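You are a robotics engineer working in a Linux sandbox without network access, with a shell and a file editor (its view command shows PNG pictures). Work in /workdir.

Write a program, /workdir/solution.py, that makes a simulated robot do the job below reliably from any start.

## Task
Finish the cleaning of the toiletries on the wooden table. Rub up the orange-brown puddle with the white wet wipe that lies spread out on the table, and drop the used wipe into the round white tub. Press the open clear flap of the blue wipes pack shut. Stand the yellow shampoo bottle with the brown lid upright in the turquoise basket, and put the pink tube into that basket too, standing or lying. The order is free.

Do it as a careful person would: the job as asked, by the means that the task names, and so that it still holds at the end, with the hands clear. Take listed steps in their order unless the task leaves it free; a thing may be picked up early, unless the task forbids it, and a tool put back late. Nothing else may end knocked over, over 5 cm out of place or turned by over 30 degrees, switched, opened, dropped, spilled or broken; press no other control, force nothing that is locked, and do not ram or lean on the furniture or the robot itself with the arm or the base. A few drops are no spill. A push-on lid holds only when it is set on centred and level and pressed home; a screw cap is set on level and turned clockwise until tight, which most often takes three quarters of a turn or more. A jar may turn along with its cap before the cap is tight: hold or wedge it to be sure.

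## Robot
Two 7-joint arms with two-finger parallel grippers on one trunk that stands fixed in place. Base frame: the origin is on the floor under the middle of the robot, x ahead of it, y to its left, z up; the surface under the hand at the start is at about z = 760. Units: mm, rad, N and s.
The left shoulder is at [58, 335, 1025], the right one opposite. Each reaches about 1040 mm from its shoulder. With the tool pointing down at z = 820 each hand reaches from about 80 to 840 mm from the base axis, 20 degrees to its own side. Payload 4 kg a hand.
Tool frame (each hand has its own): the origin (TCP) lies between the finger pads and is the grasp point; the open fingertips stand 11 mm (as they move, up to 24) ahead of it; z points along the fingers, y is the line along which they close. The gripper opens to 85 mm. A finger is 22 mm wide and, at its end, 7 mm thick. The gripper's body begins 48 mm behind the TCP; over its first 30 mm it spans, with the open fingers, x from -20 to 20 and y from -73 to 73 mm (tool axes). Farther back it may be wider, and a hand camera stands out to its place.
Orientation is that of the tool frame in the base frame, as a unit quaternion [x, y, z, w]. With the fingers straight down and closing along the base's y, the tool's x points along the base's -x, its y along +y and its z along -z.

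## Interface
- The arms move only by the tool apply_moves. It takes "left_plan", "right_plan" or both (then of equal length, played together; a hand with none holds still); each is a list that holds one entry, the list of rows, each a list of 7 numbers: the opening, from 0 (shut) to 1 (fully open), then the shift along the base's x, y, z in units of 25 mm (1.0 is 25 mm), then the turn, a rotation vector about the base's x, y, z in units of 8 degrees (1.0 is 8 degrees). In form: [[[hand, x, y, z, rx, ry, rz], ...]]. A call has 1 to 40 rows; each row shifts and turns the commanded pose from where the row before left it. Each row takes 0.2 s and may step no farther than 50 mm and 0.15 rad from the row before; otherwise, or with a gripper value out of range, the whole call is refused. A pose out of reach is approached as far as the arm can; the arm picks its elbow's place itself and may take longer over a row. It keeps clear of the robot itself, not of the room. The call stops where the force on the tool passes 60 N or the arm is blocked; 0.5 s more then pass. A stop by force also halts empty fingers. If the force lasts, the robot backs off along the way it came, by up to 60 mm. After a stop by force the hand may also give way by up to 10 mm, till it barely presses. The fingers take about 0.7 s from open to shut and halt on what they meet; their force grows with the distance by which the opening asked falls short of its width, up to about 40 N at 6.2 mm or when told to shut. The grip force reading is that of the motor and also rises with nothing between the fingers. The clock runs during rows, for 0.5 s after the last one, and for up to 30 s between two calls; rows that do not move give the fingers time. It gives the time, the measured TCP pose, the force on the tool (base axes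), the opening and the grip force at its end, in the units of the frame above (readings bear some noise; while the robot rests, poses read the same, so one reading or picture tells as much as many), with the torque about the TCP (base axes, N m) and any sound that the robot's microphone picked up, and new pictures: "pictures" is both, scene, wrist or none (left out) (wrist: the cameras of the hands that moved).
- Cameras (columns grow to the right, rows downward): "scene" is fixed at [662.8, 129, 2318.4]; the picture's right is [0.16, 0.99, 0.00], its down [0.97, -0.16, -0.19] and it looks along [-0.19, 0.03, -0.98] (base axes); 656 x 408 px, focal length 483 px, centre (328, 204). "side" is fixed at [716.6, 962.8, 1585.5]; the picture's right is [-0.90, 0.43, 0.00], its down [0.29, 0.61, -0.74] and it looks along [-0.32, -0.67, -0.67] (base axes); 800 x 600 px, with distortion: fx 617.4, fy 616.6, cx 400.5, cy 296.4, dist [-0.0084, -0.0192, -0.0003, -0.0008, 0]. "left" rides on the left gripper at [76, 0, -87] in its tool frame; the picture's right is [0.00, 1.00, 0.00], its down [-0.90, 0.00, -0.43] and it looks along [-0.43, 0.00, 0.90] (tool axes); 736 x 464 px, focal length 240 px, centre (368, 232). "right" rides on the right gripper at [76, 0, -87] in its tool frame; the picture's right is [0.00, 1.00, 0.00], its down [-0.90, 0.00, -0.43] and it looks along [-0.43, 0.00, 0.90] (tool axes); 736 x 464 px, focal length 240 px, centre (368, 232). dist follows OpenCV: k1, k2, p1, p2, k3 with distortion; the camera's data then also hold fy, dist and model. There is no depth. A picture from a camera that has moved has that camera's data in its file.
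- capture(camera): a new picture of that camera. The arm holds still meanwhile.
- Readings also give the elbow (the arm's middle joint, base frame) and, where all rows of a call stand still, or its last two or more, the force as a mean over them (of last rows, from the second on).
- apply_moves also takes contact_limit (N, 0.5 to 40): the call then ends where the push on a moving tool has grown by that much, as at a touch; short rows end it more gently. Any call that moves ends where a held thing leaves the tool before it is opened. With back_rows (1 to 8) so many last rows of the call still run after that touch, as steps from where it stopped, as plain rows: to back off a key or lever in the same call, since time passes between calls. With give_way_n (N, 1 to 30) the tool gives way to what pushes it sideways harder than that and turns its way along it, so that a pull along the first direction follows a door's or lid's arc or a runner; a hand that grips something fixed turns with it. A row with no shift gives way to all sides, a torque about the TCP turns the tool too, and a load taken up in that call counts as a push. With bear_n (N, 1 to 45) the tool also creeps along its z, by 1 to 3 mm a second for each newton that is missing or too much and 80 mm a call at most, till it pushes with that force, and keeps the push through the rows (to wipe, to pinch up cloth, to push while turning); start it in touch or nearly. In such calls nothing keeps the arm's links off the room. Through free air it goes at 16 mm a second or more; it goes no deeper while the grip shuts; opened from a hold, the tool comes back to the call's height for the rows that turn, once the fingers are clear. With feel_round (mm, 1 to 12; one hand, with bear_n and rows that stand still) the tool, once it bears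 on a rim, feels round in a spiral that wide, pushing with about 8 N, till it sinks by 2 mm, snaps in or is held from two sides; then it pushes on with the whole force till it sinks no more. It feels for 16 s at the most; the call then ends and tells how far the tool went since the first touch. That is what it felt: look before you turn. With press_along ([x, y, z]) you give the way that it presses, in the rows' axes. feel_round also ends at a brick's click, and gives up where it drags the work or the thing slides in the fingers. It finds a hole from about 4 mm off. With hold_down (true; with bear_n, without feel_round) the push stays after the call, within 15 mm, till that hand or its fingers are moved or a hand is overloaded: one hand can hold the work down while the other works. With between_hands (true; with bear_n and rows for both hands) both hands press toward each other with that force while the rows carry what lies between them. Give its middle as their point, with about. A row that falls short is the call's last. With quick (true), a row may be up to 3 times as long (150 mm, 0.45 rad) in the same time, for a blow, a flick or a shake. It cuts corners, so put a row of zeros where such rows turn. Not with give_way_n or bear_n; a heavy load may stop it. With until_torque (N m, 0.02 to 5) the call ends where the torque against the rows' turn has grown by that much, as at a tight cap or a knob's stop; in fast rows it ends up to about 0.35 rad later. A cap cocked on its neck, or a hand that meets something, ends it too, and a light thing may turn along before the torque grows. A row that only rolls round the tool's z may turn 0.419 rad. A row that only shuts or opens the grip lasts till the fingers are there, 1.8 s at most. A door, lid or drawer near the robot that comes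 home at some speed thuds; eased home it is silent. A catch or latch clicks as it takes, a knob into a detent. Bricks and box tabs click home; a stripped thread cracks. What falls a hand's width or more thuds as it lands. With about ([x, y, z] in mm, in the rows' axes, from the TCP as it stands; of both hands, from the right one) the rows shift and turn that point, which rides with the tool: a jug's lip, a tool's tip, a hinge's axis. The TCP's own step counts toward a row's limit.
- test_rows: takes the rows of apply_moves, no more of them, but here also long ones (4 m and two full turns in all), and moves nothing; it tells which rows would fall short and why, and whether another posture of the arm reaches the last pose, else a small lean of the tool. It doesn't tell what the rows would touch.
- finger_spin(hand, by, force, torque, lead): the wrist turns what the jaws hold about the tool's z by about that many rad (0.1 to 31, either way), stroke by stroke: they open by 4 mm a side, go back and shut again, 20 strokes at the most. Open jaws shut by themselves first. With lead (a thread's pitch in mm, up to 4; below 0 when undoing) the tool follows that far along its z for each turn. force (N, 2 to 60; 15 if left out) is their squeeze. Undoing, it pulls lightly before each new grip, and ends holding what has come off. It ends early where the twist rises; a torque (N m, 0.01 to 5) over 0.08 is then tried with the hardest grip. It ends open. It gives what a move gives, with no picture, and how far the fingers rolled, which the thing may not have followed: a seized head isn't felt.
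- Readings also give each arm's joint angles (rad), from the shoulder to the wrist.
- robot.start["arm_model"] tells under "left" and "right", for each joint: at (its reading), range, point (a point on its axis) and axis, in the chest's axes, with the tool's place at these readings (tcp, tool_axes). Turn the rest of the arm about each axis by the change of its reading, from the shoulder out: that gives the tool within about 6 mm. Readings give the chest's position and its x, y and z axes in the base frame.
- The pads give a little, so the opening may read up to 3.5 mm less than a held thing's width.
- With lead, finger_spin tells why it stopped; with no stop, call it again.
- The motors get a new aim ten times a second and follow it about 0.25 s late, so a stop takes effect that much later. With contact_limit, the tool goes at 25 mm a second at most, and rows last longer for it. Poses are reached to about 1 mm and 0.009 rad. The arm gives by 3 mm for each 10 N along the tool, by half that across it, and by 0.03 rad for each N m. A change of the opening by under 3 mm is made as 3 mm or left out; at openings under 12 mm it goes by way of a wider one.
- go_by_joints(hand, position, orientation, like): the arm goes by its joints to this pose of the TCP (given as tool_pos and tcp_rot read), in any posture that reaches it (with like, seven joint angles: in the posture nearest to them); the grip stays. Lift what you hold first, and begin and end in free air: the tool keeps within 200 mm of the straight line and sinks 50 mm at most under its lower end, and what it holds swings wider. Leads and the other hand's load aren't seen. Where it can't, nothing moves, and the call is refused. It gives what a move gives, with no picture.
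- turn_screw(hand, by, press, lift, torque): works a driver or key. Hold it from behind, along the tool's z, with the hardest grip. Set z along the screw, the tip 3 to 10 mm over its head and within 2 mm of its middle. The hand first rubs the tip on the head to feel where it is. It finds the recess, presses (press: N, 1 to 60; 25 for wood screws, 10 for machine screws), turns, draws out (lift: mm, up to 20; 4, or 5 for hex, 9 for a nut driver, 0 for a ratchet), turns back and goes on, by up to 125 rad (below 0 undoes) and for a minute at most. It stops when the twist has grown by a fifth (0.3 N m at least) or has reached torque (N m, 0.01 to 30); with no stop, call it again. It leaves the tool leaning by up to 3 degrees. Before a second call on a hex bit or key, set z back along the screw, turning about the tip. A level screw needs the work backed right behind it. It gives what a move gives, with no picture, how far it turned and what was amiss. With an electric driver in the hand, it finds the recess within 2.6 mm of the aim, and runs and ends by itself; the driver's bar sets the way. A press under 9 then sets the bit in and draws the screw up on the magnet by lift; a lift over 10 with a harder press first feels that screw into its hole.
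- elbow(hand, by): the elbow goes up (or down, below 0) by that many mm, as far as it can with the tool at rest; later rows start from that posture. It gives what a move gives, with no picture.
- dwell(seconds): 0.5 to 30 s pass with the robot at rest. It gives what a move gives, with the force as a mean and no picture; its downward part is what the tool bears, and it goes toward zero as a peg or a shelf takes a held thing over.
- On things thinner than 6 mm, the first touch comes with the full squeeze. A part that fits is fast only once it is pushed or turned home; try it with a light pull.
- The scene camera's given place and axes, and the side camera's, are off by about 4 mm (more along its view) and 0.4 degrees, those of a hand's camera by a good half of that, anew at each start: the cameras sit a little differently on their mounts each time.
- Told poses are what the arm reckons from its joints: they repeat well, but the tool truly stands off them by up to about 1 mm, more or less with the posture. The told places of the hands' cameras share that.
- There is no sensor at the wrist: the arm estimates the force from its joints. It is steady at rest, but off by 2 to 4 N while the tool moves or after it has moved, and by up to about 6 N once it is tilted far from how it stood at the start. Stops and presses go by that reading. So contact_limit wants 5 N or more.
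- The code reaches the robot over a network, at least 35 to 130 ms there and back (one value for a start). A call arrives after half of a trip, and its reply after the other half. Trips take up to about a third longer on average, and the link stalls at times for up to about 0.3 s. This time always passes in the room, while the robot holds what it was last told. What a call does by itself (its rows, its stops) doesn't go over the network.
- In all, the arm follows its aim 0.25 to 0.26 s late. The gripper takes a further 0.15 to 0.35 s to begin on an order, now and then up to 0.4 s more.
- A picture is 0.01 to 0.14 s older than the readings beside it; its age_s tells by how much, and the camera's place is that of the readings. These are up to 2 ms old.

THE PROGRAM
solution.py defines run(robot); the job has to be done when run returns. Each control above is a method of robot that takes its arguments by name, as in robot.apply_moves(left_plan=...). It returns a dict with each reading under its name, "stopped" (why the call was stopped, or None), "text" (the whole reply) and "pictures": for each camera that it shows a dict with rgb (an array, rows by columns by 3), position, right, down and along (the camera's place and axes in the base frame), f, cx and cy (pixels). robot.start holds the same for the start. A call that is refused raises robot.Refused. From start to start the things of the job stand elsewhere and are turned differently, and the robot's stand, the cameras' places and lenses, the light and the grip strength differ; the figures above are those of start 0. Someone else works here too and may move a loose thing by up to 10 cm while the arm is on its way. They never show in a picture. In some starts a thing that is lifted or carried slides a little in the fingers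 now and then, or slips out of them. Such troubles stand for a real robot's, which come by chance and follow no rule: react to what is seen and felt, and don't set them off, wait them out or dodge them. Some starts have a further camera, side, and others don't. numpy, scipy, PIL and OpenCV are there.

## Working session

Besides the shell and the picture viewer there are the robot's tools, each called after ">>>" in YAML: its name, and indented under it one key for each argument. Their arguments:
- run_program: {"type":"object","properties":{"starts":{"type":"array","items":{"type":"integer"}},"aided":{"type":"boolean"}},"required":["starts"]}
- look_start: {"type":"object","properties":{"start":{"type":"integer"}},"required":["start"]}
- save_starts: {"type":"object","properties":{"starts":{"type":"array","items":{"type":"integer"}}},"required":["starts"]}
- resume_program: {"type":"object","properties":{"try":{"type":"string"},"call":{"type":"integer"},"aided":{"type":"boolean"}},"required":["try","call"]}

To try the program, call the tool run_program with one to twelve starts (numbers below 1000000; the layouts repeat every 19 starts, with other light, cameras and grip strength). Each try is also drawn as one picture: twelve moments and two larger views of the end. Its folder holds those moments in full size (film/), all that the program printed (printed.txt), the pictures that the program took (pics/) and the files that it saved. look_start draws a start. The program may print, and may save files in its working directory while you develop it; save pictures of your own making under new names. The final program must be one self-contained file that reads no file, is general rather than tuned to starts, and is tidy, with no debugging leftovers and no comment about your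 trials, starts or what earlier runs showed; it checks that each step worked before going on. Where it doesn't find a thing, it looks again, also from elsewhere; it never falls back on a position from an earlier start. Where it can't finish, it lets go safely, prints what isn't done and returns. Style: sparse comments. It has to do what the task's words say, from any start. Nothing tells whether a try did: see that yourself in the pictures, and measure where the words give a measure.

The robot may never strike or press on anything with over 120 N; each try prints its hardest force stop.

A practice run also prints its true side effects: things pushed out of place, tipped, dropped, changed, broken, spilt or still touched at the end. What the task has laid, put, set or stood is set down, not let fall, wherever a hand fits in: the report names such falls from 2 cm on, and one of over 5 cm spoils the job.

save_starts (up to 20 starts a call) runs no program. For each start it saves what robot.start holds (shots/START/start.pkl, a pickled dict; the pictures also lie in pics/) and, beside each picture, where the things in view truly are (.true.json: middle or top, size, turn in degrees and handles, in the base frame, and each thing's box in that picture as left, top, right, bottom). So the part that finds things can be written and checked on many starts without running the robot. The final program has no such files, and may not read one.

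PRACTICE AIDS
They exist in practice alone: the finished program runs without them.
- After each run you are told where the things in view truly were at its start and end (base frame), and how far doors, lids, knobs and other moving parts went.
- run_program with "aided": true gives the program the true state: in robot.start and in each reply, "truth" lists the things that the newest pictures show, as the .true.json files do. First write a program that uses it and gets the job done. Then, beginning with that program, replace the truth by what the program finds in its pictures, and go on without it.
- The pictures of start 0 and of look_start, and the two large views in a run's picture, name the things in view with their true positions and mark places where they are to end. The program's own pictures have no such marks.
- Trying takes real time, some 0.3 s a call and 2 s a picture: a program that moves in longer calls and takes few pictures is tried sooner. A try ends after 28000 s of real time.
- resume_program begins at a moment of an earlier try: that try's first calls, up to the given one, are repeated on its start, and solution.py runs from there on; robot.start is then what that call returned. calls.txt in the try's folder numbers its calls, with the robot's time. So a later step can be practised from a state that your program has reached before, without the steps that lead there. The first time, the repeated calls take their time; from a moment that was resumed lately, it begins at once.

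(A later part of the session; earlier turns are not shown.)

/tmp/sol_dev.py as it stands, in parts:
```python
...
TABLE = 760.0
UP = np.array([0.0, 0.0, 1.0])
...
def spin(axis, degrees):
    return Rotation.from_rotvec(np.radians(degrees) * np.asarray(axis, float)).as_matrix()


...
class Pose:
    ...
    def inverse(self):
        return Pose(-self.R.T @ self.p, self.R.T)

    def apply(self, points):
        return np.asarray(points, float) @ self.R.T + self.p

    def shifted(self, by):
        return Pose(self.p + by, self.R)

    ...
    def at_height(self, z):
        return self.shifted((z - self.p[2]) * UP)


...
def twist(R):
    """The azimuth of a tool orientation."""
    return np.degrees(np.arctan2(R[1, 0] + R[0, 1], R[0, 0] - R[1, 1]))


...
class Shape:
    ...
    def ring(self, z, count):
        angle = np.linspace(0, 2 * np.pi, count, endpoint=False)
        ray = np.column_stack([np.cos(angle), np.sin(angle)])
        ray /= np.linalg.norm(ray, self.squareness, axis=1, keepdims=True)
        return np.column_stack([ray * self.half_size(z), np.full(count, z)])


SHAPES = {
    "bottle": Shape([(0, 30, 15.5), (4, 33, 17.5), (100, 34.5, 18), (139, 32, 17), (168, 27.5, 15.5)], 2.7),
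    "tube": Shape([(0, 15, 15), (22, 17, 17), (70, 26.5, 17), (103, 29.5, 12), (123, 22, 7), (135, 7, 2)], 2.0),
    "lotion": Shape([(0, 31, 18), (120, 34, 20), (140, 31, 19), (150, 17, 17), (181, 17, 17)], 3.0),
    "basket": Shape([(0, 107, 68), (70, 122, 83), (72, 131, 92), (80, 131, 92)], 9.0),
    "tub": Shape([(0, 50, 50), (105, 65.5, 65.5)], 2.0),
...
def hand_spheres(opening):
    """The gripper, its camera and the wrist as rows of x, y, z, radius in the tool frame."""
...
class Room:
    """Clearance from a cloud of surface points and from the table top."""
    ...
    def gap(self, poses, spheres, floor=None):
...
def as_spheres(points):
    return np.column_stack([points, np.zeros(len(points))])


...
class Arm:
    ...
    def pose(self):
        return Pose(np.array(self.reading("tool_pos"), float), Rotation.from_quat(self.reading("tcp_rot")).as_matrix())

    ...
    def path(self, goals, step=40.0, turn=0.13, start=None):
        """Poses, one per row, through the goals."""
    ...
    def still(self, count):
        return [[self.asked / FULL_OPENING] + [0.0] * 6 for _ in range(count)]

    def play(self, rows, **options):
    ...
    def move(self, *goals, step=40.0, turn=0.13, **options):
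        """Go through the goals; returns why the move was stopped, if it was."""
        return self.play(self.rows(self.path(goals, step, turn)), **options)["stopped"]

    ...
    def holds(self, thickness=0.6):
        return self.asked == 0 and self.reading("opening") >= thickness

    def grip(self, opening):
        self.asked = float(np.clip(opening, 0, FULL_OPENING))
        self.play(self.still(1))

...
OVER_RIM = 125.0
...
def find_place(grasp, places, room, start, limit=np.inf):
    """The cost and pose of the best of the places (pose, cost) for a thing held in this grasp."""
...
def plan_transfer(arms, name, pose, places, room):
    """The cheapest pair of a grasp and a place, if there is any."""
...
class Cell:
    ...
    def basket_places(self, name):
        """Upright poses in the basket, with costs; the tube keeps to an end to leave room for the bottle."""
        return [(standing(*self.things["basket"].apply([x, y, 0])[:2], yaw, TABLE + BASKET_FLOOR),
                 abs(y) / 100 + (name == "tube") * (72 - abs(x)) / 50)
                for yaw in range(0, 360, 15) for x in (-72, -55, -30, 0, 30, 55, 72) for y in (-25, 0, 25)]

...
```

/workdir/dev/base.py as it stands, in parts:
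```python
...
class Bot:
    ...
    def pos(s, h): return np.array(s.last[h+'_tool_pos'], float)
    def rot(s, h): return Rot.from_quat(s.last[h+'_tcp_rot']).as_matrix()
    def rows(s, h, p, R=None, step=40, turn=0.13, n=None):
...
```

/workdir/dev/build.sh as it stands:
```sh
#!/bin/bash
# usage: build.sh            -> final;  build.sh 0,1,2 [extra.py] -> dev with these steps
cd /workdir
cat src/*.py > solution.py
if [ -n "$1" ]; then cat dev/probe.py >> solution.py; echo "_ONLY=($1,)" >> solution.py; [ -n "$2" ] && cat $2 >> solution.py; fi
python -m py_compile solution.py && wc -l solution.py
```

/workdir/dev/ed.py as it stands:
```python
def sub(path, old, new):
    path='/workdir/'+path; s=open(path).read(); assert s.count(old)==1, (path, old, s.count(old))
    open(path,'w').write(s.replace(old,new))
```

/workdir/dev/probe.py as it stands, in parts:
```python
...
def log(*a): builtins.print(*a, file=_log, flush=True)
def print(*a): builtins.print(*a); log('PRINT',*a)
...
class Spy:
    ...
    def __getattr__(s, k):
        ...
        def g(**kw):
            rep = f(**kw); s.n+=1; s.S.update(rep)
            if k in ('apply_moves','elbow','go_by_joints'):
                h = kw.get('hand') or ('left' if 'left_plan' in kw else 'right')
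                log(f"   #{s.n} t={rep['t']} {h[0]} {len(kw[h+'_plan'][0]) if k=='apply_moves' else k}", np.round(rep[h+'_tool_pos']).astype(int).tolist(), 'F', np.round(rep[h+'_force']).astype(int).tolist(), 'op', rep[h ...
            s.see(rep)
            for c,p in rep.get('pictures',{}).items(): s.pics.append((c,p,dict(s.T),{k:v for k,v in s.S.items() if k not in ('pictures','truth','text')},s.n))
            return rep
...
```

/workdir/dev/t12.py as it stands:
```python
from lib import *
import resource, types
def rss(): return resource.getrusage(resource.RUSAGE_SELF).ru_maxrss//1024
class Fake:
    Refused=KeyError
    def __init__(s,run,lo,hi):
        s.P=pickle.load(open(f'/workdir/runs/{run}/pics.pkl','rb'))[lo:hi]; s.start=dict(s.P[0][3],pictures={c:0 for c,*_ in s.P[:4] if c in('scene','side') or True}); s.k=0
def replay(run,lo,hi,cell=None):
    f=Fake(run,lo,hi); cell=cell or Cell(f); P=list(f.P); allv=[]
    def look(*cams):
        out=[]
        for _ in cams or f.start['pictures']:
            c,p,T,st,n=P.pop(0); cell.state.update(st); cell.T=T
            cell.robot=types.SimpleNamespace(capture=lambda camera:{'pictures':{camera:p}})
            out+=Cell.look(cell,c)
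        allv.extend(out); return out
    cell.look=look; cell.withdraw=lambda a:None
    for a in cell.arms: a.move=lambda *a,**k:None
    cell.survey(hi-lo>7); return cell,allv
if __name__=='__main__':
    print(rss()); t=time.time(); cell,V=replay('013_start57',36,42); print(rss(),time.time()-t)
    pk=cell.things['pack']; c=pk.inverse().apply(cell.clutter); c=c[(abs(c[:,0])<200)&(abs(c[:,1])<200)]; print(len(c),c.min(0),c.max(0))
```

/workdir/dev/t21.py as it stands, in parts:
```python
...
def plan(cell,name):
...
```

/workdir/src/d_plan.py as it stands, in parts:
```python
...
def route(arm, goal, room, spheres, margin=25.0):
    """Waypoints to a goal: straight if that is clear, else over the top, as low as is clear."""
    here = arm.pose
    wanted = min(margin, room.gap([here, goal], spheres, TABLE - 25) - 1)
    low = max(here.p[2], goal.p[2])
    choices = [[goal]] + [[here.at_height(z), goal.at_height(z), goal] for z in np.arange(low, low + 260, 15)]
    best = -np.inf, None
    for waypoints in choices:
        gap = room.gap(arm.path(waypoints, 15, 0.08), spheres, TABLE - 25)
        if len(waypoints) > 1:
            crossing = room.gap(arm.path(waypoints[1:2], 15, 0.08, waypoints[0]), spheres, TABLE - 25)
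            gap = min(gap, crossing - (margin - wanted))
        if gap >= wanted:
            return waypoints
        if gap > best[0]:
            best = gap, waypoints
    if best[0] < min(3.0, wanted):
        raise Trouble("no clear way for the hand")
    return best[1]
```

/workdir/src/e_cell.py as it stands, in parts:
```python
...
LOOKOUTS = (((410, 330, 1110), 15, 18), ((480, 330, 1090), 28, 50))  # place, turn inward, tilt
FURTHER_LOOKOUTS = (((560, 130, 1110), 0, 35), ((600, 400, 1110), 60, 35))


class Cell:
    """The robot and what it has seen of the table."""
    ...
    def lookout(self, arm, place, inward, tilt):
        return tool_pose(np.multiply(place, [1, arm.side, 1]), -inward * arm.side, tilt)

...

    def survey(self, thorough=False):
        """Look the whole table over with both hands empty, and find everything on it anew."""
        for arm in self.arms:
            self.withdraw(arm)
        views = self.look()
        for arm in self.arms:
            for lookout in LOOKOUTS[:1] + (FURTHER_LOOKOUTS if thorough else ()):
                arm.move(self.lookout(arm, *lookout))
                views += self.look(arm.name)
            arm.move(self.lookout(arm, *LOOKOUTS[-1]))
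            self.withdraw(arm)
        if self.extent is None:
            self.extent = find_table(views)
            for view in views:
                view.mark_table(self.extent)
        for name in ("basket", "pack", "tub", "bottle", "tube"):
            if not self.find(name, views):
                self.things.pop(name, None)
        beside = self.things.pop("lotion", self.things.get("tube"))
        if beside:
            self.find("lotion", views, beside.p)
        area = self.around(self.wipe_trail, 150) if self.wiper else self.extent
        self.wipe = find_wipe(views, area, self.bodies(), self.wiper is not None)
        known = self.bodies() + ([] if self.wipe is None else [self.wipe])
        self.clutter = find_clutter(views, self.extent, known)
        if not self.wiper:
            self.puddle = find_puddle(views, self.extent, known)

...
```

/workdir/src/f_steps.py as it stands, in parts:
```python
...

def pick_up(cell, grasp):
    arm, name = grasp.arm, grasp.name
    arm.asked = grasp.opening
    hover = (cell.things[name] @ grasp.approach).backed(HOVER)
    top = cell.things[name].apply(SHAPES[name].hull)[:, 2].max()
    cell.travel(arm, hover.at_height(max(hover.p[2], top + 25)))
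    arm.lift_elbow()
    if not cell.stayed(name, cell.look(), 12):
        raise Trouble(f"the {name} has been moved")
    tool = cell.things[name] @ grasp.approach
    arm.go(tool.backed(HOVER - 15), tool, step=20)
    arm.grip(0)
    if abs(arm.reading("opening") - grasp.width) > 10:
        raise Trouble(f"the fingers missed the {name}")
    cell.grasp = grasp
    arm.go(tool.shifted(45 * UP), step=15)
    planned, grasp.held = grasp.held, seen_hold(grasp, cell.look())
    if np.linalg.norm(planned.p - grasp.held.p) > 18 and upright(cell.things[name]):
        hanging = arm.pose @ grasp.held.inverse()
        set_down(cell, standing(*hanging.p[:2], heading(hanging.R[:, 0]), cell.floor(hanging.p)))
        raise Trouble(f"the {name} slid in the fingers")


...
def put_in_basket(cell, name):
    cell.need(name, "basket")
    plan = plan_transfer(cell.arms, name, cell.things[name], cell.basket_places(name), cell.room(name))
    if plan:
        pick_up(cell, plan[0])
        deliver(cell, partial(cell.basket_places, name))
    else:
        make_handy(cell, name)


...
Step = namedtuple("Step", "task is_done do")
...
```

>>> run_program:
  starts: [77,79,82,83,84,85]
  aided: true

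```text
start 77: the program ran to its end; ended at 478 s after 231 calls; force stops 0; side effects: none; picture: runs/017_start77/film.png
truly, at the start (base frame, mm): wet wipe middle [371.0, -25.0, 761.0], its own corners [[451.0, 41.0, 760.0], [273.0, 11.0, 760.0], [280.0, -26.0, 761.0], [457.0, 4.0, 761.0]], 66% lying open; waste tub middle [292.0, 428.0, 813.0], turned 172.0 degrees; wipes pack flap middle [434.0, -296.0, 823.0], turned to 120.0 degrees (shut 0.0, open 176.0); shampoo bottle middle [521.0, 105.0, 833.0], turned -2.0 degrees; basket top [598.0, 352.0, 764.0], turned 89.0 degrees; face wash tube middle [854.0, 222.0, 833.0], turned -82.0 degrees; plastic basket middle [598.0, 352.0, 800.0], turned 89.0 degrees; shampoo bottle lid middle [521.0, 105.0, 915.0], turned to -0.0 degrees (shut 0.0, open 150.0); wipes pack middle [427.0, -254.0, 778.0], turned -170.0 degrees; bottle cap middle [840.0, -147.0, 932.0], turned -90.0 degrees; bottle cap middle [854.0, -59.0, 920.0], turned -88.0 degrees
truly, at the end (base frame, mm): wet wipe middle [371.0, -25.0, 761.0], its own corners [[451.0, 41.0, 760.0], [273.0, 11.0, 760.0], [280.0, -26.0, 761.0], [457.0, 4.0, 761.0]], 66% lying open; waste tub middle [292.0, 428.0, 813.0], turned 172.0 degrees; wipes pack flap middle [434.0, -296.0, 823.0], turned to 120.0 degrees (shut 0.0, open 176.0); shampoo bottle middle [596.0, 385.0, 836.0], turned 175.0 degrees; basket top [598.0, 355.0, 764.0], turned 90.0 degrees; face wash tube middle [597.0, 300.0, 836.0], turned -159.0 degrees; plastic basket middle [598.0, 355.0, 800.0], turned 90.0 degrees; shampoo bottle lid middle [596.0, 385.0, 918.0], turned to -0.0 degrees (shut 0.0, open 150.0); wipes pack middle [427.0, -254.0, 778.0], turned -170.0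 degrees; tube cap middle [597.0, 300.0, 774.0], turned -159.0 degrees; body wash bottle lid middle [838.0, -248.0, 889.0], turned to -0.0 degrees (shut 0.0, open 150.0); bottle cap middle [840.0, -147.0, 932.0], turned -90.0 degrees; sun lotion tube middle [833.0, -354.0, 833.0], turned -98.0 degrees; bottle cap middle [852.0, 138.0, 924.0], turned -87.0 degrees
truly, parts that move: wipes pack flap turns from 0 (shut) to 176 (open) degrees: 120 at the start, 120 to 120 on the way, 120 at the end; shampoo bottle lid turns from 0 (shut) to 150 (open) degrees: -0 at the start, -0 to -0 on the way, -0 at the end; body wash bottle lid turns from 0 (shut) to 150 (open) degrees: -0 at the start, -0 to -0 on the way, -0 at the end; soap pump slides from 0 (shut) to 13 (open) mm: -0 at the start, -0 to -0 on the way, -0 at the end
Looking again: injected drop.
Looking again: injected drop.
Not done: rubbing up the puddle.

start 79: the program ran to its end; ended at 529 s after 258 calls; force stops 0; side effects: none; picture: runs/017_start79/film.png
truly, at the start (base frame, mm): wet wipe middle [371.0, -75.0, 761.0], its own corners [[451.0, -9.0, 760.0], [273.0, -39.0, 760.0], [280.0, -76.0, 761.0], [457.0, -46.0, 761.0]], 66% lying open; waste tub middle [477.0, 482.0, 813.0], turned -162.0 degrees; wipes pack flap middle [434.0, -346.0, 823.0], turned to 120.0 degrees (shut 0.0, open 176.0); shampoo bottle middle [704.0, -226.0, 833.0], turned -9.0 degrees; basket top [625.0, 188.0, 764.0], turned 63.0 degrees; face wash tube middle [854.0, 172.0, 833.0], turned -82.0 degrees; plastic basket middle [625.0, 188.0, 800.0], turned 63.0 degrees; wipes pack middle [427.0, -304.0, 778.0], turned -170.0 degrees; shampoo bottle lid middle [704.0, -226.0, 915.0],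 turned to -0.0 degrees (shut 0.0, open 150.0)
truly, at the end (base frame, mm): wet wipe middle [371.0, -75.0, 761.0], its own corners [[451.0, -9.0, 760.0], [273.0, -39.0, 760.0], [280.0, -76.0, 761.0], [457.0, -46.0, 761.0]], 66% lying open; waste tub middle [477.0, 482.0, 813.0], turned -162.0 degrees; wipes pack flap middle [434.0, -346.0, 823.0], turned to 120.0 degrees (shut 0.0, open 176.0); shampoo bottle middle [650.0, 237.0, 836.0], turned -169.0 degrees; basket top [625.0, 189.0, 764.0], turned 63.0 degrees; face wash tube middle [600.0, 136.0, 836.0], turned 159.0 degrees; plastic basket middle [625.0, 189.0, 800.0], turned 63.0 degrees; shampoo bottle lid middle [650.0, 237.0, 918.0], turned to -0.0 degrees (shut 0.0, open 150.0); wipes pack middle [427.0, -304.0, 778.0], turned -170.0 degrees; tube cap middle [600.0, 136.0, 774.0], turned 159.0 degrees; body wash bottle lid middle [838.0, -298.0, 889.0], turned to -0.0 degrees (shut 0.0, open 150.0); bottle cap middle [840.0, -197.0, 932.0], turned -90.0 degrees; sponge middle [550.0, 620.0, 776.0]; sun lotion tube middle [833.0, -404.0, 833.0], turned -98.0 degrees
truly, parts that move: wipes pack flap turns from 0 (shut) to 176 (open) degrees: 120 at the start, 120 to 120 on the way, 120 at the end; shampoo bottle lid turns from 0 (shut) to 150 (open) degrees: -0 at the start, -0 to -0 on the way, -0 at the end; body wash bottle lid turns from 0 (shut) to 150 (open) degrees: -0 at the start, -0 to -0 on the way, -0 at the end; soap pump slides from 0 (shut) to 13 (open) mm: -0 at the start, -0 to -0 on the way, -0 at the end
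Looking again: injected drop.
Looking again: injected drop.
Looking again: no clear way for the hand.
Looking again: no clear way for the hand.
Not done: rubbing up the puddle.

start 82: the program ran to its end; ended at 427 s after 230 calls; force stops 0; side effects: none; picture: runs/017_start82/film.png
truly, at the start (base frame, mm): wet wipe middle [371.0, 25.0, 761.0], its own corners [[451.0, 91.0, 760.0], [273.0, 61.0, 760.0], [280.0, 24.0, 761.0], [457.0, 54.0, 761.0]], 66% lying open; waste tub middle [515.0, 510.0, 813.0], turned -148.0 degrees; wipes pack flap middle [434.0, -246.0, 823.0], turned to 120.0 degrees (shut 0.0, open 176.0); shampoo bottle middle [638.0, -92.0, 833.0], turned -124.0 degrees; basket top [617.0, 230.0, 764.0], turned 113.0 degrees; face wash tube middle [854.0, 272.0, 833.0], turned -82.0 degrees; plastic basket middle [617.0, 230.0, 800.0], turned 113.0 degrees; shampoo bottle lid middle [638.0, -92.0, 915.0], turned to -0.0 degrees (shut 0.0, open 150.0); wipes pack middle [427.0, -204.0, 778.0], turned -170.0 degrees
truly, at the end (base frame, mm): wet wipe middle [371.0, 25.0, 761.0], its own corners [[451.0, 91.0, 760.0], [273.0, 61.0, 760.0], [280.0, 24.0, 761.0], [457.0, 54.0, 761.0]], 66% lying open; waste tub middle [515.0, 510.0, 813.0], turned -148.0 degrees; wipes pack flap middle [434.0, -246.0, 823.0], turned to 120.0 degrees (shut 0.0, open 176.0); shampoo bottle middle [631.0, 203.0, 836.0], turned -42.0 degrees; basket top [617.0, 230.0, 764.0], turned 113.0 degrees; face wash tube middle [595.0, 278.0, 836.0], turned -174.0 degrees; plastic basket middle [617.0, 230.0, 800.0], turned 113.0 degrees; shampoo bottle lid middle [631.0, 203.0, 918.0], turned to -0.0 degrees (shut 0.0, open 150.0); tube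 cap middle [595.0, 278.0, 774.0], turned -174.0 degrees; wipes pack middle [427.0, -204.0, 778.0], turned -170.0 degrees; bottle cap middle [852.0, 188.0, 924.0], turned -87.0 degrees; body wash bottle lid middle [838.0, -198.0, 889.0], turned to -0.0 degrees (shut 0.0, open 150.0); sun lotion tube middle [833.0, -304.0, 833.0], turned -98.0 degrees
truly, parts that move: wipes pack flap turns from 0 (shut) to 176 (open) degrees: 120 at the start, 120 to 120 on the way, 120 at the end; shampoo bottle lid turns from 0 (shut) to 150 (open) degrees: -0 at the start, -0 to -0 on the way, -0 at the end; body wash bottle lid turns from 0 (shut) to 150 (open) degrees: -0 at the start, -0 to -0 on the way, -0 at the end; soap pump slides from 0 (shut) to 13 (open) mm: -0 at the start, -0 to -0 on the way, -0 at the end
Looking again: injected drop.
Looking again: injected drop.
Not done: rubbing up the puddle.

start 83: the program ran to its end; ended at 422 s after 228 calls; force stops 0; side effects: none; picture: runs/017_start83/film.png
truly, at the start (base frame, mm): wet wipe middle [371.0, 25.0, 761.0], its own corners [[451.0, 91.0, 760.0], [273.0, 61.0, 760.0], [280.0, 24.0, 761.0], [457.0, 54.0, 761.0]], 66% lying open; waste tub middle [393.0, 632.0, 813.0], turned -154.0 degrees; wipes pack flap middle [434.0, -246.0, 823.0], turned to 120.0 degrees (shut 0.0, open 176.0); shampoo bottle middle [600.0, -36.0, 833.0], turned -171.0 degrees; basket top [671.0, 376.0, 764.0], turned 122.0 degrees; face wash tube middle [854.0, 272.0, 833.0], turned -82.0 degrees; plastic basket middle [671.0, 376.0, 800.0], turned 122.0 degrees; shampoo bottle lid middle [600.0, -36.0, 915.0], turned to -0.0 degrees (shut 0.0, open 150.0); wipes pack middle [427.0, -204.0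, 778.0], turned -170.0 degrees; bottle cap middle [840.0, -97.0, 932.0], turned -90.0 degrees; bottle cap middle [852.0, 188.0, 924.0], turned -87.0 degrees
truly, at the end (base frame, mm): wet wipe middle [371.0, 25.0, 761.0], its own corners [[451.0, 91.0, 760.0], [273.0, 61.0, 760.0], [280.0, 24.0, 761.0], [457.0, 54.0, 761.0]], 66% lying open; waste tub middle [393.0, 632.0, 813.0], turned -154.0 degrees; wipes pack flap middle [434.0, -246.0, 823.0], turned to 120.0 degrees (shut 0.0, open 176.0); shampoo bottle middle [643.0, 423.0, 836.0], turned -146.0 degrees; basket top [671.0, 376.0, 764.0], turned 122.0 degrees; face wash tube middle [704.0, 328.0, 836.0], turned 22.0 degrees; plastic basket middle [671.0, 376.0, 800.0], turned 122.0 degrees; shampoo bottle lid middle [643.0, 423.0, 918.0], turned to -0.0 degrees (shut 0.0, open 150.0); wipes pack middle [427.0, -204.0, 778.0], turned -170.0 degrees; tube cap middle [704.0, 328.0, 774.0], turned 22.0 degrees; bottle cap middle [852.0, 188.0, 924.0], turned -87.0 degrees; body wash bottle lid middle [838.0, -198.0, 889.0], turned to -0.0 degrees (shut 0.0, open 150.0); sun lotion tube middle [833.0, -304.0, 833.0], turned -98.0 degrees
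truly, parts that move: wipes pack flap turns from 0 (shut) to 176 (open) degrees: 120 at the start, 120 to 120 on the way, 120 at the end; shampoo bottle lid turns from 0 (shut) to 150 (open) degrees: -0 at the start, -0 to -0 on the way, -0 at the end; body wash bottle lid turns from 0 (shut) to 150 (open) degrees: -0 at the start, -0 to -0 on the way, -0 at the end; soap pump slides from 0 (shut) to 13 (open) mm: -0 at the start, -0 to -0 on the way, -0 at the end
Looking again: injected drop.
Looking again: injected drop.
Not done: rubbing up the puddle.

start 84: the program ran to its end; ended at 497 s after 245 calls; force stops 0; side effects: none; picture: runs/017_start84/film.png
truly, at the start (base frame, mm): wet wipe middle [421.0, -25.0, 761.0], its own corners [[501.0, 41.0, 760.0], [323.0, 11.0, 760.0], [330.0, -26.0, 761.0], [507.0, 4.0, 761.0]], 66% lying open; waste tub middle [407.0, 417.0, 813.0], turned -134.0 degrees; wipes pack flap middle [484.0, -296.0, 823.0], turned to 120.0 degrees (shut 0.0, open 176.0); shampoo bottle middle [762.0, -231.0, 833.0], turned -106.0 degrees; basket top [712.0, 213.0, 764.0], turned -93.0 degrees; face wash tube middle [904.0, 222.0, 833.0], turned -82.0 degrees; plastic basket middle [712.0, 213.0, 800.0], turned -93.0 degrees; wipes pack middle [477.0, -254.0, 778.0], turned -170.0 degrees; shampoo bottle lid middle [762.0, -231.0, 915.0], turned to -0.0 degrees (shut 0.0, open 150.0)
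truly, at the end (base frame, mm): wet wipe middle [421.0, -25.0, 761.0], its own corners [[501.0, 41.0, 760.0], [323.0, 11.0, 760.0], [330.0, -26.0, 761.0], [507.0, 4.0, 761.0]], 66% lying open; waste tub middle [407.0, 417.0, 813.0], turned -134.0 degrees; wipes pack flap middle [484.0, -296.0, 823.0], turned to 120.0 degrees (shut 0.0, open 176.0); shampoo bottle middle [716.0, 171.0, 836.0], turned -71.0 degrees; basket top [714.0, 201.0, 764.0], turned -92.0 degrees; face wash tube middle [714.0, 255.0, 836.0], turned 172.0 degrees; plastic basket middle [714.0, 201.0, 800.0], turned -92.0 degrees; wipes pack middle [477.0, -254.0, 778.0], turned -170.0 degrees; shampoo bottle lid middle [716.0, 171.0, 918.0], turned to -0.0 degrees (shut 0.0, open 150.0); tube cap middle [714.0, 255.0, 774.0], turned 172.0 degrees
truly, parts that move: wipes pack flap turns from 0 (shut) to 176 (open) degrees: 120 at the start, 120 to 120 on the way, 120 at the end; shampoo bottle lid turns from 0 (shut) to 150 (open) degrees: -0 at the start, -0 to -0 on the way, -0 at the end; soap pump slides from 0 (shut) to 13 (open) mm: -0 at the start, -0 to -0 on the way, -0 at the end; body wash bottle lid turns from 0 (shut) to 150 (open) degrees: -0 at the start, -0 to -0 on the way, -0 at the end; spray bottle trigger turns from 0 (shut) to 20 (open) degrees: -0 at the start, -0 to -0 on the way, -0 at the end
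Looking again: injected drop.
Looking again: no clear way for the hand.
Looking again: injected drop.
Not done: rubbing up the puddle.

start 85: the program ran to its end; ended at 408 s after 228 calls; force stops 0; side effects: none; picture: runs/017_start85/film.png
truly, at the start (base frame, mm): wet wipe middle [371.0, -25.0, 761.0], its own corners [[451.0, 41.0, 760.0], [273.0, 11.0, 760.0], [280.0, -26.0, 761.0], [457.0, 4.0, 761.0]], 66% lying open; waste tub middle [440.0, 490.0, 813.0], turned -106.0 degrees; wipes pack flap middle [434.0, -296.0, 823.0], turned to 120.0 degrees (shut 0.0, open 176.0); shampoo bottle middle [679.0, -118.0, 833.0], turned 40.0 degrees; basket top [574.0, 156.0, 764.0], turned 91.0 degrees; face wash tube middle [854.0, 222.0, 833.0], turned -82.0 degrees; plastic basket middle [574.0, 156.0, 800.0], turned 91.0 degrees; shampoo bottle lid middle [679.0, -118.0, 915.0], turned to -0.0 degrees (shut 0.0, open 150.0); wipes pack middle [427.0, -254.0, 778.0], turned -170.0 degrees
truly, at the end (base frame, mm): wet wipe middle [371.0, -25.0, 761.0], its own corners [[451.0, 41.0, 760.0], [273.0, 11.0, 760.0], [280.0, -26.0, 761.0], [457.0, 4.0, 761.0]], 66% lying open; waste tub middle [440.0, 490.0, 813.0], turned -106.0 degrees; wipes pack flap middle [434.0, -296.0, 823.0], turned to 120.0 degrees (shut 0.0, open 176.0); shampoo bottle middle [572.0, 212.0, 836.0], turned -19.0 degrees; basket top [574.0, 156.0, 764.0], turned 91.0 degrees; face wash tube middle [573.0, 103.0, 836.0], turned -172.0 degrees; plastic basket middle [574.0, 156.0, 800.0], turned 91.0 degrees; shampoo bottle lid middle [572.0, 212.0, 918.0], turned to -0.0 degrees (shut 0.0, open 150.0); wipes pack middle [427.0, -254.0, 778.0], turned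 -170.0 degrees; tube cap middle [573.0, 103.0, 774.0], turned -172.0 degrees; body wash bottle lid middle [838.0, -248.0, 889.0], turned to -0.0 degrees (shut 0.0, open 150.0); bottle cap middle [840.0, -147.0, 932.0], turned -90.0 degrees; sun lotion tube middle [833.0, -354.0, 833.0], turned -98.0 degrees; bottle cap middle [852.0, 138.0, 924.0], turned -87.0 degrees
truly, parts that move: wipes pack flap turns from 0 (shut) to 176 (open) degrees: 120 at the start, 120 to 120 on the way, 120 at the end; shampoo bottle lid turns from 0 (shut) to 150 (open) degrees: -0 at the start, -0 to -0 on the way, -0 at the end; body wash bottle lid turns from 0 (shut) to 150 (open) degrees: -0 at the start, -0 to -0 on the way, -0 at the end; soap pump slides from 0 (shut) to 13 (open) mm: -0 at the start, -0 to -0 on the way, -0 at the end
Looking again: injected drop.
Looking again: injected drop.
Not done: rubbing up the puddle.
```

```bash
cd /workdir && for s in 84 77; do echo == $s; grep -B4 -A1 "TRUE plastic basket" runs/017_start$s/log.txt | cut -c1-190 | head -30; done; for s in 79 84; do echo == $s; grep -B7 -A8 "PRINT.*no clear way" runs/017_start$s/log.txt | cut -c1-170 | head -40; done
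```

```text
== 84
   #27 t=45.8 l 4 [643, 423, 911] F [0, 0, 2] op 28.8 q [-0.3, 0.8, 0.4, 1.4, -1.1, 1.3, 2.2]  
      TRUE face wash tube [642.0, 423.0, 958.0] -> [637.0, 431.0, 891.0] -69.0 153 
   #28 t=47.5 l 1 [643, 423, 912] F [0, 0, 2] op 80.3 q [-0.3, 0.8, 0.4, 1.4, -1.1, 1.3, 2.2]  ['heard: thud']
      TRUE face wash tube [637.0, 431.0, 891.0] -> [661.0, 357.0, 775.0] 87.0 85 
      TRUE plastic basket [712.0, 213.0, 800.0] -> [714.0, 201.0, 800.0] -92.0 0 
   #29 t=49.1 l 5 [643, 423, 912] F [0, 0, 2] op 80.3 q [-0.3, 0.8, 0.4, 1.4, -1.1, 1.3, 2.2]  
== 77
  HOLD bottle held [ 0. -6. 44.] -> [ 0. -2. 45.] rot 0.0 [546.0, 182.0, 826.0] yaw -81 tilt 90 q0.89 | true ([552.0, 183.0, 824.0], -81.0, 90) pic 86
   #179 t=385.0 r 11 [556, -1, 905] F [0, 3, -2] op 68.9 q [-0.3, 1.0, -1.1, 1.6, 0.2, 0.6, 1.2]  
      TRUE shampoo bottle [552.0, 183.0, 824.0] -> [557.0, 31.0, 899.0] -1.0 90 
      TRUE face wash tube [596.0, 297.0, 836.0] -> [597.0, 300.0, 836.0] -159.0 180 
      TRUE plastic basket [598.0, 352.0, 800.0] -> [598.0, 355.0, 800.0] 90.0 0 
   #180 t=387.9 r elbow [556, -2, 905] F [-2, 2, -3] op 68.9 q [0.1, 0.7, -0.3, 1.6, -0.9, 0.8, 2.0]  
== 79
   #133 t=282.9 r 12 [699, 0, 859] F [0, 1, 1] op 85.3 q [0.6, 1.0, 0.4, 0.8, -0.6, 1.2, -0.0]  
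  SEE bottle [670.0, 11.0, 778.0] yaw 100 tilt 90 q0.83 | true ([668.0, 12.0, 778.0], -80.0, 90) pic 64
   #138 t=287.2 r 5 [705, 16, 786] F [0, 1, 0] op 85.3 q [0.6, 1.1, 0.4, 0.8, -0.6, 1.1, 0.0]  
   #139 t=289.5 r 1 [705, 16, 786] F [0, 0, 1] op 67.6 q [0.6, 1.1, 0.4, 0.8, -0.6, 1.1, 0.0]  
   #140 t=290.6 r 3 [706, 15, 830] F [-1, 2, -1] op 67.6 q [0.6, 1.1, 0.4, 0.8, -0.6, 1.2, -0.0]  
      TRUE shampoo bottle [668.0, 12.0, 778.0] -> [669.0, 11.0, 823.0] -81.0 91 
  HOLD bottle held [ -2.   8. 109.] -> [ -3.  12. 108.] rot 0.0 [671.0, 12.0, 819.0] yaw 99 tilt 90 q0.58 | true ([669.0, 12.0, 823.0], -81.0, 91) pic 68
PRINT Looking again: no clear way for the hand.
   #145 t=295.3 r 3 [706, 15, 831] F [0, 2, -1] op 67.6 q [0.6, 1.1, 0.4, 0.8, -0.6, 1.2, -0.0]  
   #146 t=300.1 r 18 [670, -160, 914] F [0, 1, 0] op 67.6 q [0.8, 0.9, 1.0, 1.2, -0.6, 1.2, -1.5]  
      TRUE shampoo bottle [669.0, 12.0, 823.0] -> [672.0, -123.0, 906.0] 180.0 90 
   #147 t=302.0 r elbow [670, -160, 915] F [1, 0, 0] op 67.6 q [0.6, 0.8, 0.5, 1.2, -0.2, 1.1, -1.8]  
  HOLD bottle held [ -3.  12. 108.] -> [ -2.  12. 110.] rot 0.0 [672.0, -123.0, 903.0] yaw 0 tilt 90 q0.64 | true ([672.0, -123.0, 907.0], 180.0, 90) pic 72
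   #152 t=311.0 r 39 [670, -163, 786] F [1, 0, 2] op 67.6 q [0.6, 1.0, 0.4, 1.3, -0.2, 0.8, -1.8] stopped in row 35 (right hand): the force on the tool changed by as much
      TRUE shampoo bottle [672.0, -123.0, 907.0] -> [672.0, -126.0, 778.0] 180.0 90 
   #153 t=312.1 r 1 [670, -163, 786] F [2, 0, 1] op 85.3 q [0.6, 1.0, 0.4, 1.3, -0.2, 0.8, -1.8]  
--
   #179 t=389.1 r 19 [670, -195, 858] F [-1, 1, 1] op 85.3 q [0.1, 0.9, 0.1, 1.1, -0.4, 1.2, -1.5]  
  SEE bottle [669.0, -138.0, 778.0] yaw -0 tilt 90 q0.87 | true ([671.0, -136.0, 778.0], 179.0, 90) pic 86
   #184 t=393.5 r 4 [669, -177, 786] F [0, 1, 0] op 85.3 q [0.2, 1.0, 0.1, 1.2, -0.4, 1.0, -1.5]  
   #185 t=395.2 r 1 [669, -177, 786] F [0, 1, 1] op 68.9 q [0.2, 1.0, 0.1, 1.2, -0.4, 1.0, -1.5]  
   #186 t=397.1 r 3 [668, -177, 830] F [-1, 3, -2] op 68.9 q [0.2, 0.9, 0.1, 1.1, -0.4, 1.1, -1.5]  
      TRUE shampoo bottle [670.0, -135.0, 778.0] -> [669.0, -135.0, 822.0] 179.0 90 
  HOLD bottle held [  0.   8. 112.] -> [ -0.  13. 115.] rot 0.0 [668.0, -135.0, 817.0] yaw -0 tilt 90 q0.75 | true ([669.0, -135.0, 821.0], 179.0, 90) pic 90
PRINT Looking again: no clear way for the hand.
   #191 t=402.2 r 3 [668, -177, 830] F [-1, 3, -2] op 68.9 q [0.2, 0.9, 0.1, 1.1, -0.4, 1.1, -1.5]  
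   #192 t=405.7 r 14 [663, -126, 999] F [2, -2, 0] op 68.9 q [1.2, 1.0, 0.8, 1.4, 0.8, 1.0, -2.0]  
      TRUE shampoo bottle [669.0, -135.0, 822.0] -> [669.0, -130.0, 959.0] -132.0 1 
   #193 t=407.3 r elbow [663, -126, 999] F [3, -1, 0] op 68.9 q [1.0, 0.9, 0.4, 1.4, 1.1, 1.2, -2.2]  
  HOLD bottle held [ -0.  13. 115.] -> [ -0.  10. 115.] rot 0.0 [670.0, -133.0, 958.0] yaw 45 tilt 0 q0.86 | true ([669.0, -131.0, 958.0], -132.0, 1) pic 94
   #198 t=416.1 r 39 [663, -129, 875] F [3, -1, 2] op 68.9 q [1.0, 1.2, 0.4, 1.4, 1.1, 1.1, -2.4] stopped in row 34 (right hand): the force on the tool changed by as much
      TRUE shampoo bottle [669.0, -131.0, 958.0] -> [669.0, -134.0, 834.0] -132.0 1 
   #199 t=417.5 r 1 [663, -129, 875] F [3, 0, 2] op 85.3 q [1.0, 1.2, 0.4, 1.4, 1.1, 1.1, -2.4]  
== 84
   #58 t=132.5 l elbow [587, 362, 861] F [0, 0, 1] op 62.9 q [0.2, 0.6, 0.4, 1.7, -0.5, 0.7, 0.5]  
  SEE tube [661.0, 358.0, 777.0] yaw 87 tilt 93 q0.85 | true ([661.0, 357.0, 775.0], 87.0, 85) pic 28
   #63 t=135.9 l 4 [601, 362, 787] F [0, 2, 2] op 62.9 q [0.1, 0.8, 0.3, 1.7, -0.5, 0.5, 0.6]  
   #64 t=137.4 l 1 [601, 362, 787] F [0, 2, 2] op 35.6 q [0.1, 0.8, 0.3, 1.7, -0.5, 0.5, 0.6]  
   #65 t=138.7 l 3 [602, 362, 832] F [0, 0, 1] op 35.6 q [0.2, 0.7, 0.4, 1.7, -0.5, 0.6, 0.5]  
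      TRUE face wash tube [661.0, 357.0, 775.0] -> [662.0, 357.0, 820.0] 88.0 84 
  HOLD tube held [ 0.  7. 13.] -> [ 0.  7. 14.] rot 0.0 [660.0, 358.0, 821.0] yaw 87 tilt 93 q0.89 | true ([662.0, 357.0, 819.0], 88.0, 84) pic 32
PRINT Looking again: no clear way for the hand.
   #70 t=143.4 l 3 [602, 362, 831] F [0, 1, 1] op 35.6 q [0.2, 0.7, 0.4, 1.7, -0.5, 0.6, 0.5]  
   #71 t=147.2 l 13 [611, 419, 912] F [2, 1, -1] op 35.6 q [0.5, 0.9, 1.1, 1.3, -0.6, 1.2, -1.0]  
      TRUE face wash tube [662.0, 357.0, 819.0] -> [611.0, 479.0, 900.0] -179.0 84 
   #72 t=149.4 l elbow [611, 419, 913] F [0, 1, 0] op 35.6 q [0.2, 0.7, 0.4, 1.3, -0.1, 1.1, -1.4]  
  HOLD tube held [ 0.  7. 14.] -> [-0.  8. 14.] rot 0.0 [611.0, 477.0, 902.0] yaw 180 tilt 93 q0.96 | true ([611.0, 479.0, 900.0], -179.0, 84) pic 36
   #77 t=158.3 l 39 [612, 418, 785] F [1, 2, 2] op 35.6 q [0.2, 0.9, 0.4, 1.5, -0.1, 0.8, -1.4] stopped in row 34 (left hand): the force on the tool changed by as much as
      TRUE face wash tube [611.0, 479.0, 900.0] -> [611.0, 478.0, 777.0] -179.0 88 
   #78 t=159.5 l 1 [612, 418, 785] F [1, 2, 2] op 52.7 q [0.2, 0.9, 0.4, 1.5, -0.1, 0.8, -1.4]  
```

```bash
cd /workdir && awk '/#15[4-9] |#16|#17[0-9] /{f=1} f{print} /#186/{exit}' runs/017_start79/log.txt | grep -E "SEE|PLAN" | cut -c1-150; cat > dev/t26.py <<'E'
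from t12 import *
cell,V=replay('017_start79',72,82)
name='bottle'; pose=cell.things[name]
g,pl=plan_transfer(cell.arms,name,pose,cell.basket_places(name),cell.room(name))
arm=g.arm; tool=(pose@g.approach).shifted(45*UP)
cell.state[arm.name+'_tool_pos']=tool.p; cell.state[arm.name+'_tcp_rot']=Rotation.from_matrix(tool.R).as_quat()
g.held=Pose(np.array([0,13*np.sign(g.held.p[1]),115.]),g.held.R)
room=cell.room(name,arm); place=find_place(g,cell.basket_places(name),room,arm.pose)[1]
goal=(place@g.held).shifted(OVER_RIM*UP); print(arm.name,tool.p.round(),goal.p.round(),twist(goal.R),goal.R[:,2].round(2))
body = np.vstack([SHAPES[name].outline, SHAPES[name].ring(0, 28) - 20 * UP]); load=as_spheres(g.held.inverse().apply(body))
for lab,sp in (('hand',hand_spheres(69)),('load',load)):
    print(lab,room.gap([arm.pose],sp,TABLE-25),room.gap([goal],sp,TABLE-25))
    for z in np.arange(goal.p[2],goal.p[2]+260,45):
        w=[arm.pose.at_height(z),goal.at_height(z),goal]
        print('  ',z.round(),[round(room.gap(arm.path([b],15,.08,a),sp,TABLE-25)) for a,b in zip([arm.pose]+w,w)])
E
cd dev; python t26.py
```

```text
  SEE basket [626.0, 188.0, 760.0] yaw 63 tilt 0 q0.88 | true ([625.0, 189.0, 800.0], 63.0, 0) pic 82
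  SEE pack [428.0, -303.0, 760.0] yaw -170 tilt 0 q0.86 | true ([427.0, -304.0, 778.0], -170.0, 0) pic 82
  SEE tub [481.0, 481.0, 760.0] yaw 13 tilt 0 q0.94 | true ([477.0, 482.0, 813.0], -162.0, 0) pic 82
  SEE bottle [672.0, -136.0, 778.0] yaw -0 tilt 90 q0.88 | true ([671.0, -136.0, 778.0], 179.0, 90) pic 82
  SEE tube [601.0, 135.0, 837.0] yaw 156 tilt 0 q0.72 | true ([600.0, 136.0, 836.0], 159.0, 180) pic 82
  SEE lotion [853.0, 86.0, 760.0] yaw 94 tilt 0 q0.46 | true  pic 82
PLAN bottle right cost 1.63 h 112 w 67 az -90 tilt 15 cam -0.26 dt 5.2
  SEE bottle [669.0, -138.0, 778.0] yaw -0 tilt 90 q0.87 | true ([671.0, -136.0, 778.0], 179.0, 90) pic 86
right [ 671. -176.  831.] [ 638.  237. 1004.] -2.5444437451708134e-14 [ 0.97 -0.   -0.26]
hand 40.0 6.04706276864048
   1004.0 [40, -1, 6]
   1049.0 [40, -7, -7]
   1094.0 [40, 0, -9]
   1139.0 [40, 28, -9]
   1184.0 [40, 35, -9]
   1229.0 [40, 40, -9]
load 40.0 40.0
   1004.0 [40, 0, 40]
   1049.0 [40, 16, 40]
   1094.0 [40, 40, 40]
   1139.0 [40, 40, 40]
   1184.0 [40, 40, 40]
   1229.0 [40, 40, 40]
```

```bash
cd /workdir/dev && python - <<'E'
from ed import sub
sub('src/d_plan.py','if best[0] < min(3.0, wanted):','if best[0] < min(3.0, wanted - 3):')
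sub('src/e_cell.py','''((600, 400, 1110), 60, 35))
''','''((600, 400, 1110), 60, 35))
ASIDE = (400, 480, 1180), 45, 50
''')
sub('src/e_cell.py','''    def survey(self''','''    def make_way(self, arm, *poses):
        """Draw the other hand back if this one has work on its side."""
        for other in self.arms:
            if other is not arm and max(other.side * pose.p[1] for pose in poses) > 50:
                other.move(self.lookout(other, *ASIDE))

    def survey(self''')
sub('src/f_steps.py','''def pick_up(cell, grasp):
    arm, name = grasp.arm, grasp.name
''','''def pick_up(cell, grasp, destination):
    arm, name = grasp.arm, grasp.name
    cell.make_way(arm, cell.things[name], destination)
''')
sub('src/f_steps.py','pick_up(cell, grasp)\n','pick_up(cell, grasp, place)\n')
sub('src/f_steps.py','pick_up(cell, plan[0])','pick_up(cell, *plan)')
E
cat > inject_move.py <<'E'

# ---- DEV: pretend that things stood elsewhere at the survey; lose the wipe once ----
_rng=None; _done=set()
def _shift(cell,name):
    global _rng
    _rng=_rng or np.random.default_rng(int(cell.robot.start['left_tool_pos'][0]*10))
    if name in _done: return
    _done.add(name)
    for _ in range(50):
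        d=spin(UP,_rng.uniform(0,360))@[_rng.uniform(50,100),0,0]
        if name=='wipe': cell.wipe=cell.wipe+d; break
        p=cell.things[name]; q=Pose(p.p+d,spin(UP,_rng.uniform(-20,20))@p.R)
        others=Room([cell.clutter]+[o.apply(SHAPES[n].skin) for n,o in cell.things.items() if n!=name])
        if others.gap([q],as_spheres(SHAPES[name].outline))>20 and q.p[0]<p.p[0]+(10 if name=='tube' else 60): cell.things[name]=q; break
    log('INJECT moved',name,d.round())
def _with(step,*names):
    def do(cell):
        for n in names: _shift(cell,n)
        step.do(cell)
    return Step(step.task,step.is_done,do)
STEPS=(_with(STEPS[0],'tube'),_with(STEPS[1],'bottle'),_with(STEPS[2],'pack'),_with(STEPS[3],'wipe'))
_deliver=deliver; _bin=bin_wipe
def deliver(cell,places):
    if cell.grasp.name==('tube','bottle')[int(cell.robot.start['left_tool_pos'][1]*10)%2]: _shift(cell,'basket')
    _deliver(cell,places)
def bin_wipe(cell): _shift(cell,'tub'); _bin(cell)
_travel=Cell.travel; _n=[0]
def _trav(cell,arm,goal,*a,**k):
    if arm is cell.wiper and arm.holds():
        _n[0]+=1
        if _n[0]==(1,2,4,5)[int(cell.robot.start['right_tool_pos'][0]*10)%4]:
            log('INJECT wipe drop',_n[0]); arm.move(arm.pose.shifted((goal.p-arm.pose.p)*[.4,.4,0]+20*UP)); arm.grip(40); arm.play(arm.still(3)); arm.move(arm.pose.shifted(20*UP)); arm.grip(0)
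    _travel(cell,arm,goal,*a,**k)
Cell.travel=_trav
E
cd .. && dev/build.sh 0,1,2,3 dev/inject_move.py
```

```text
1391 solution.py
```

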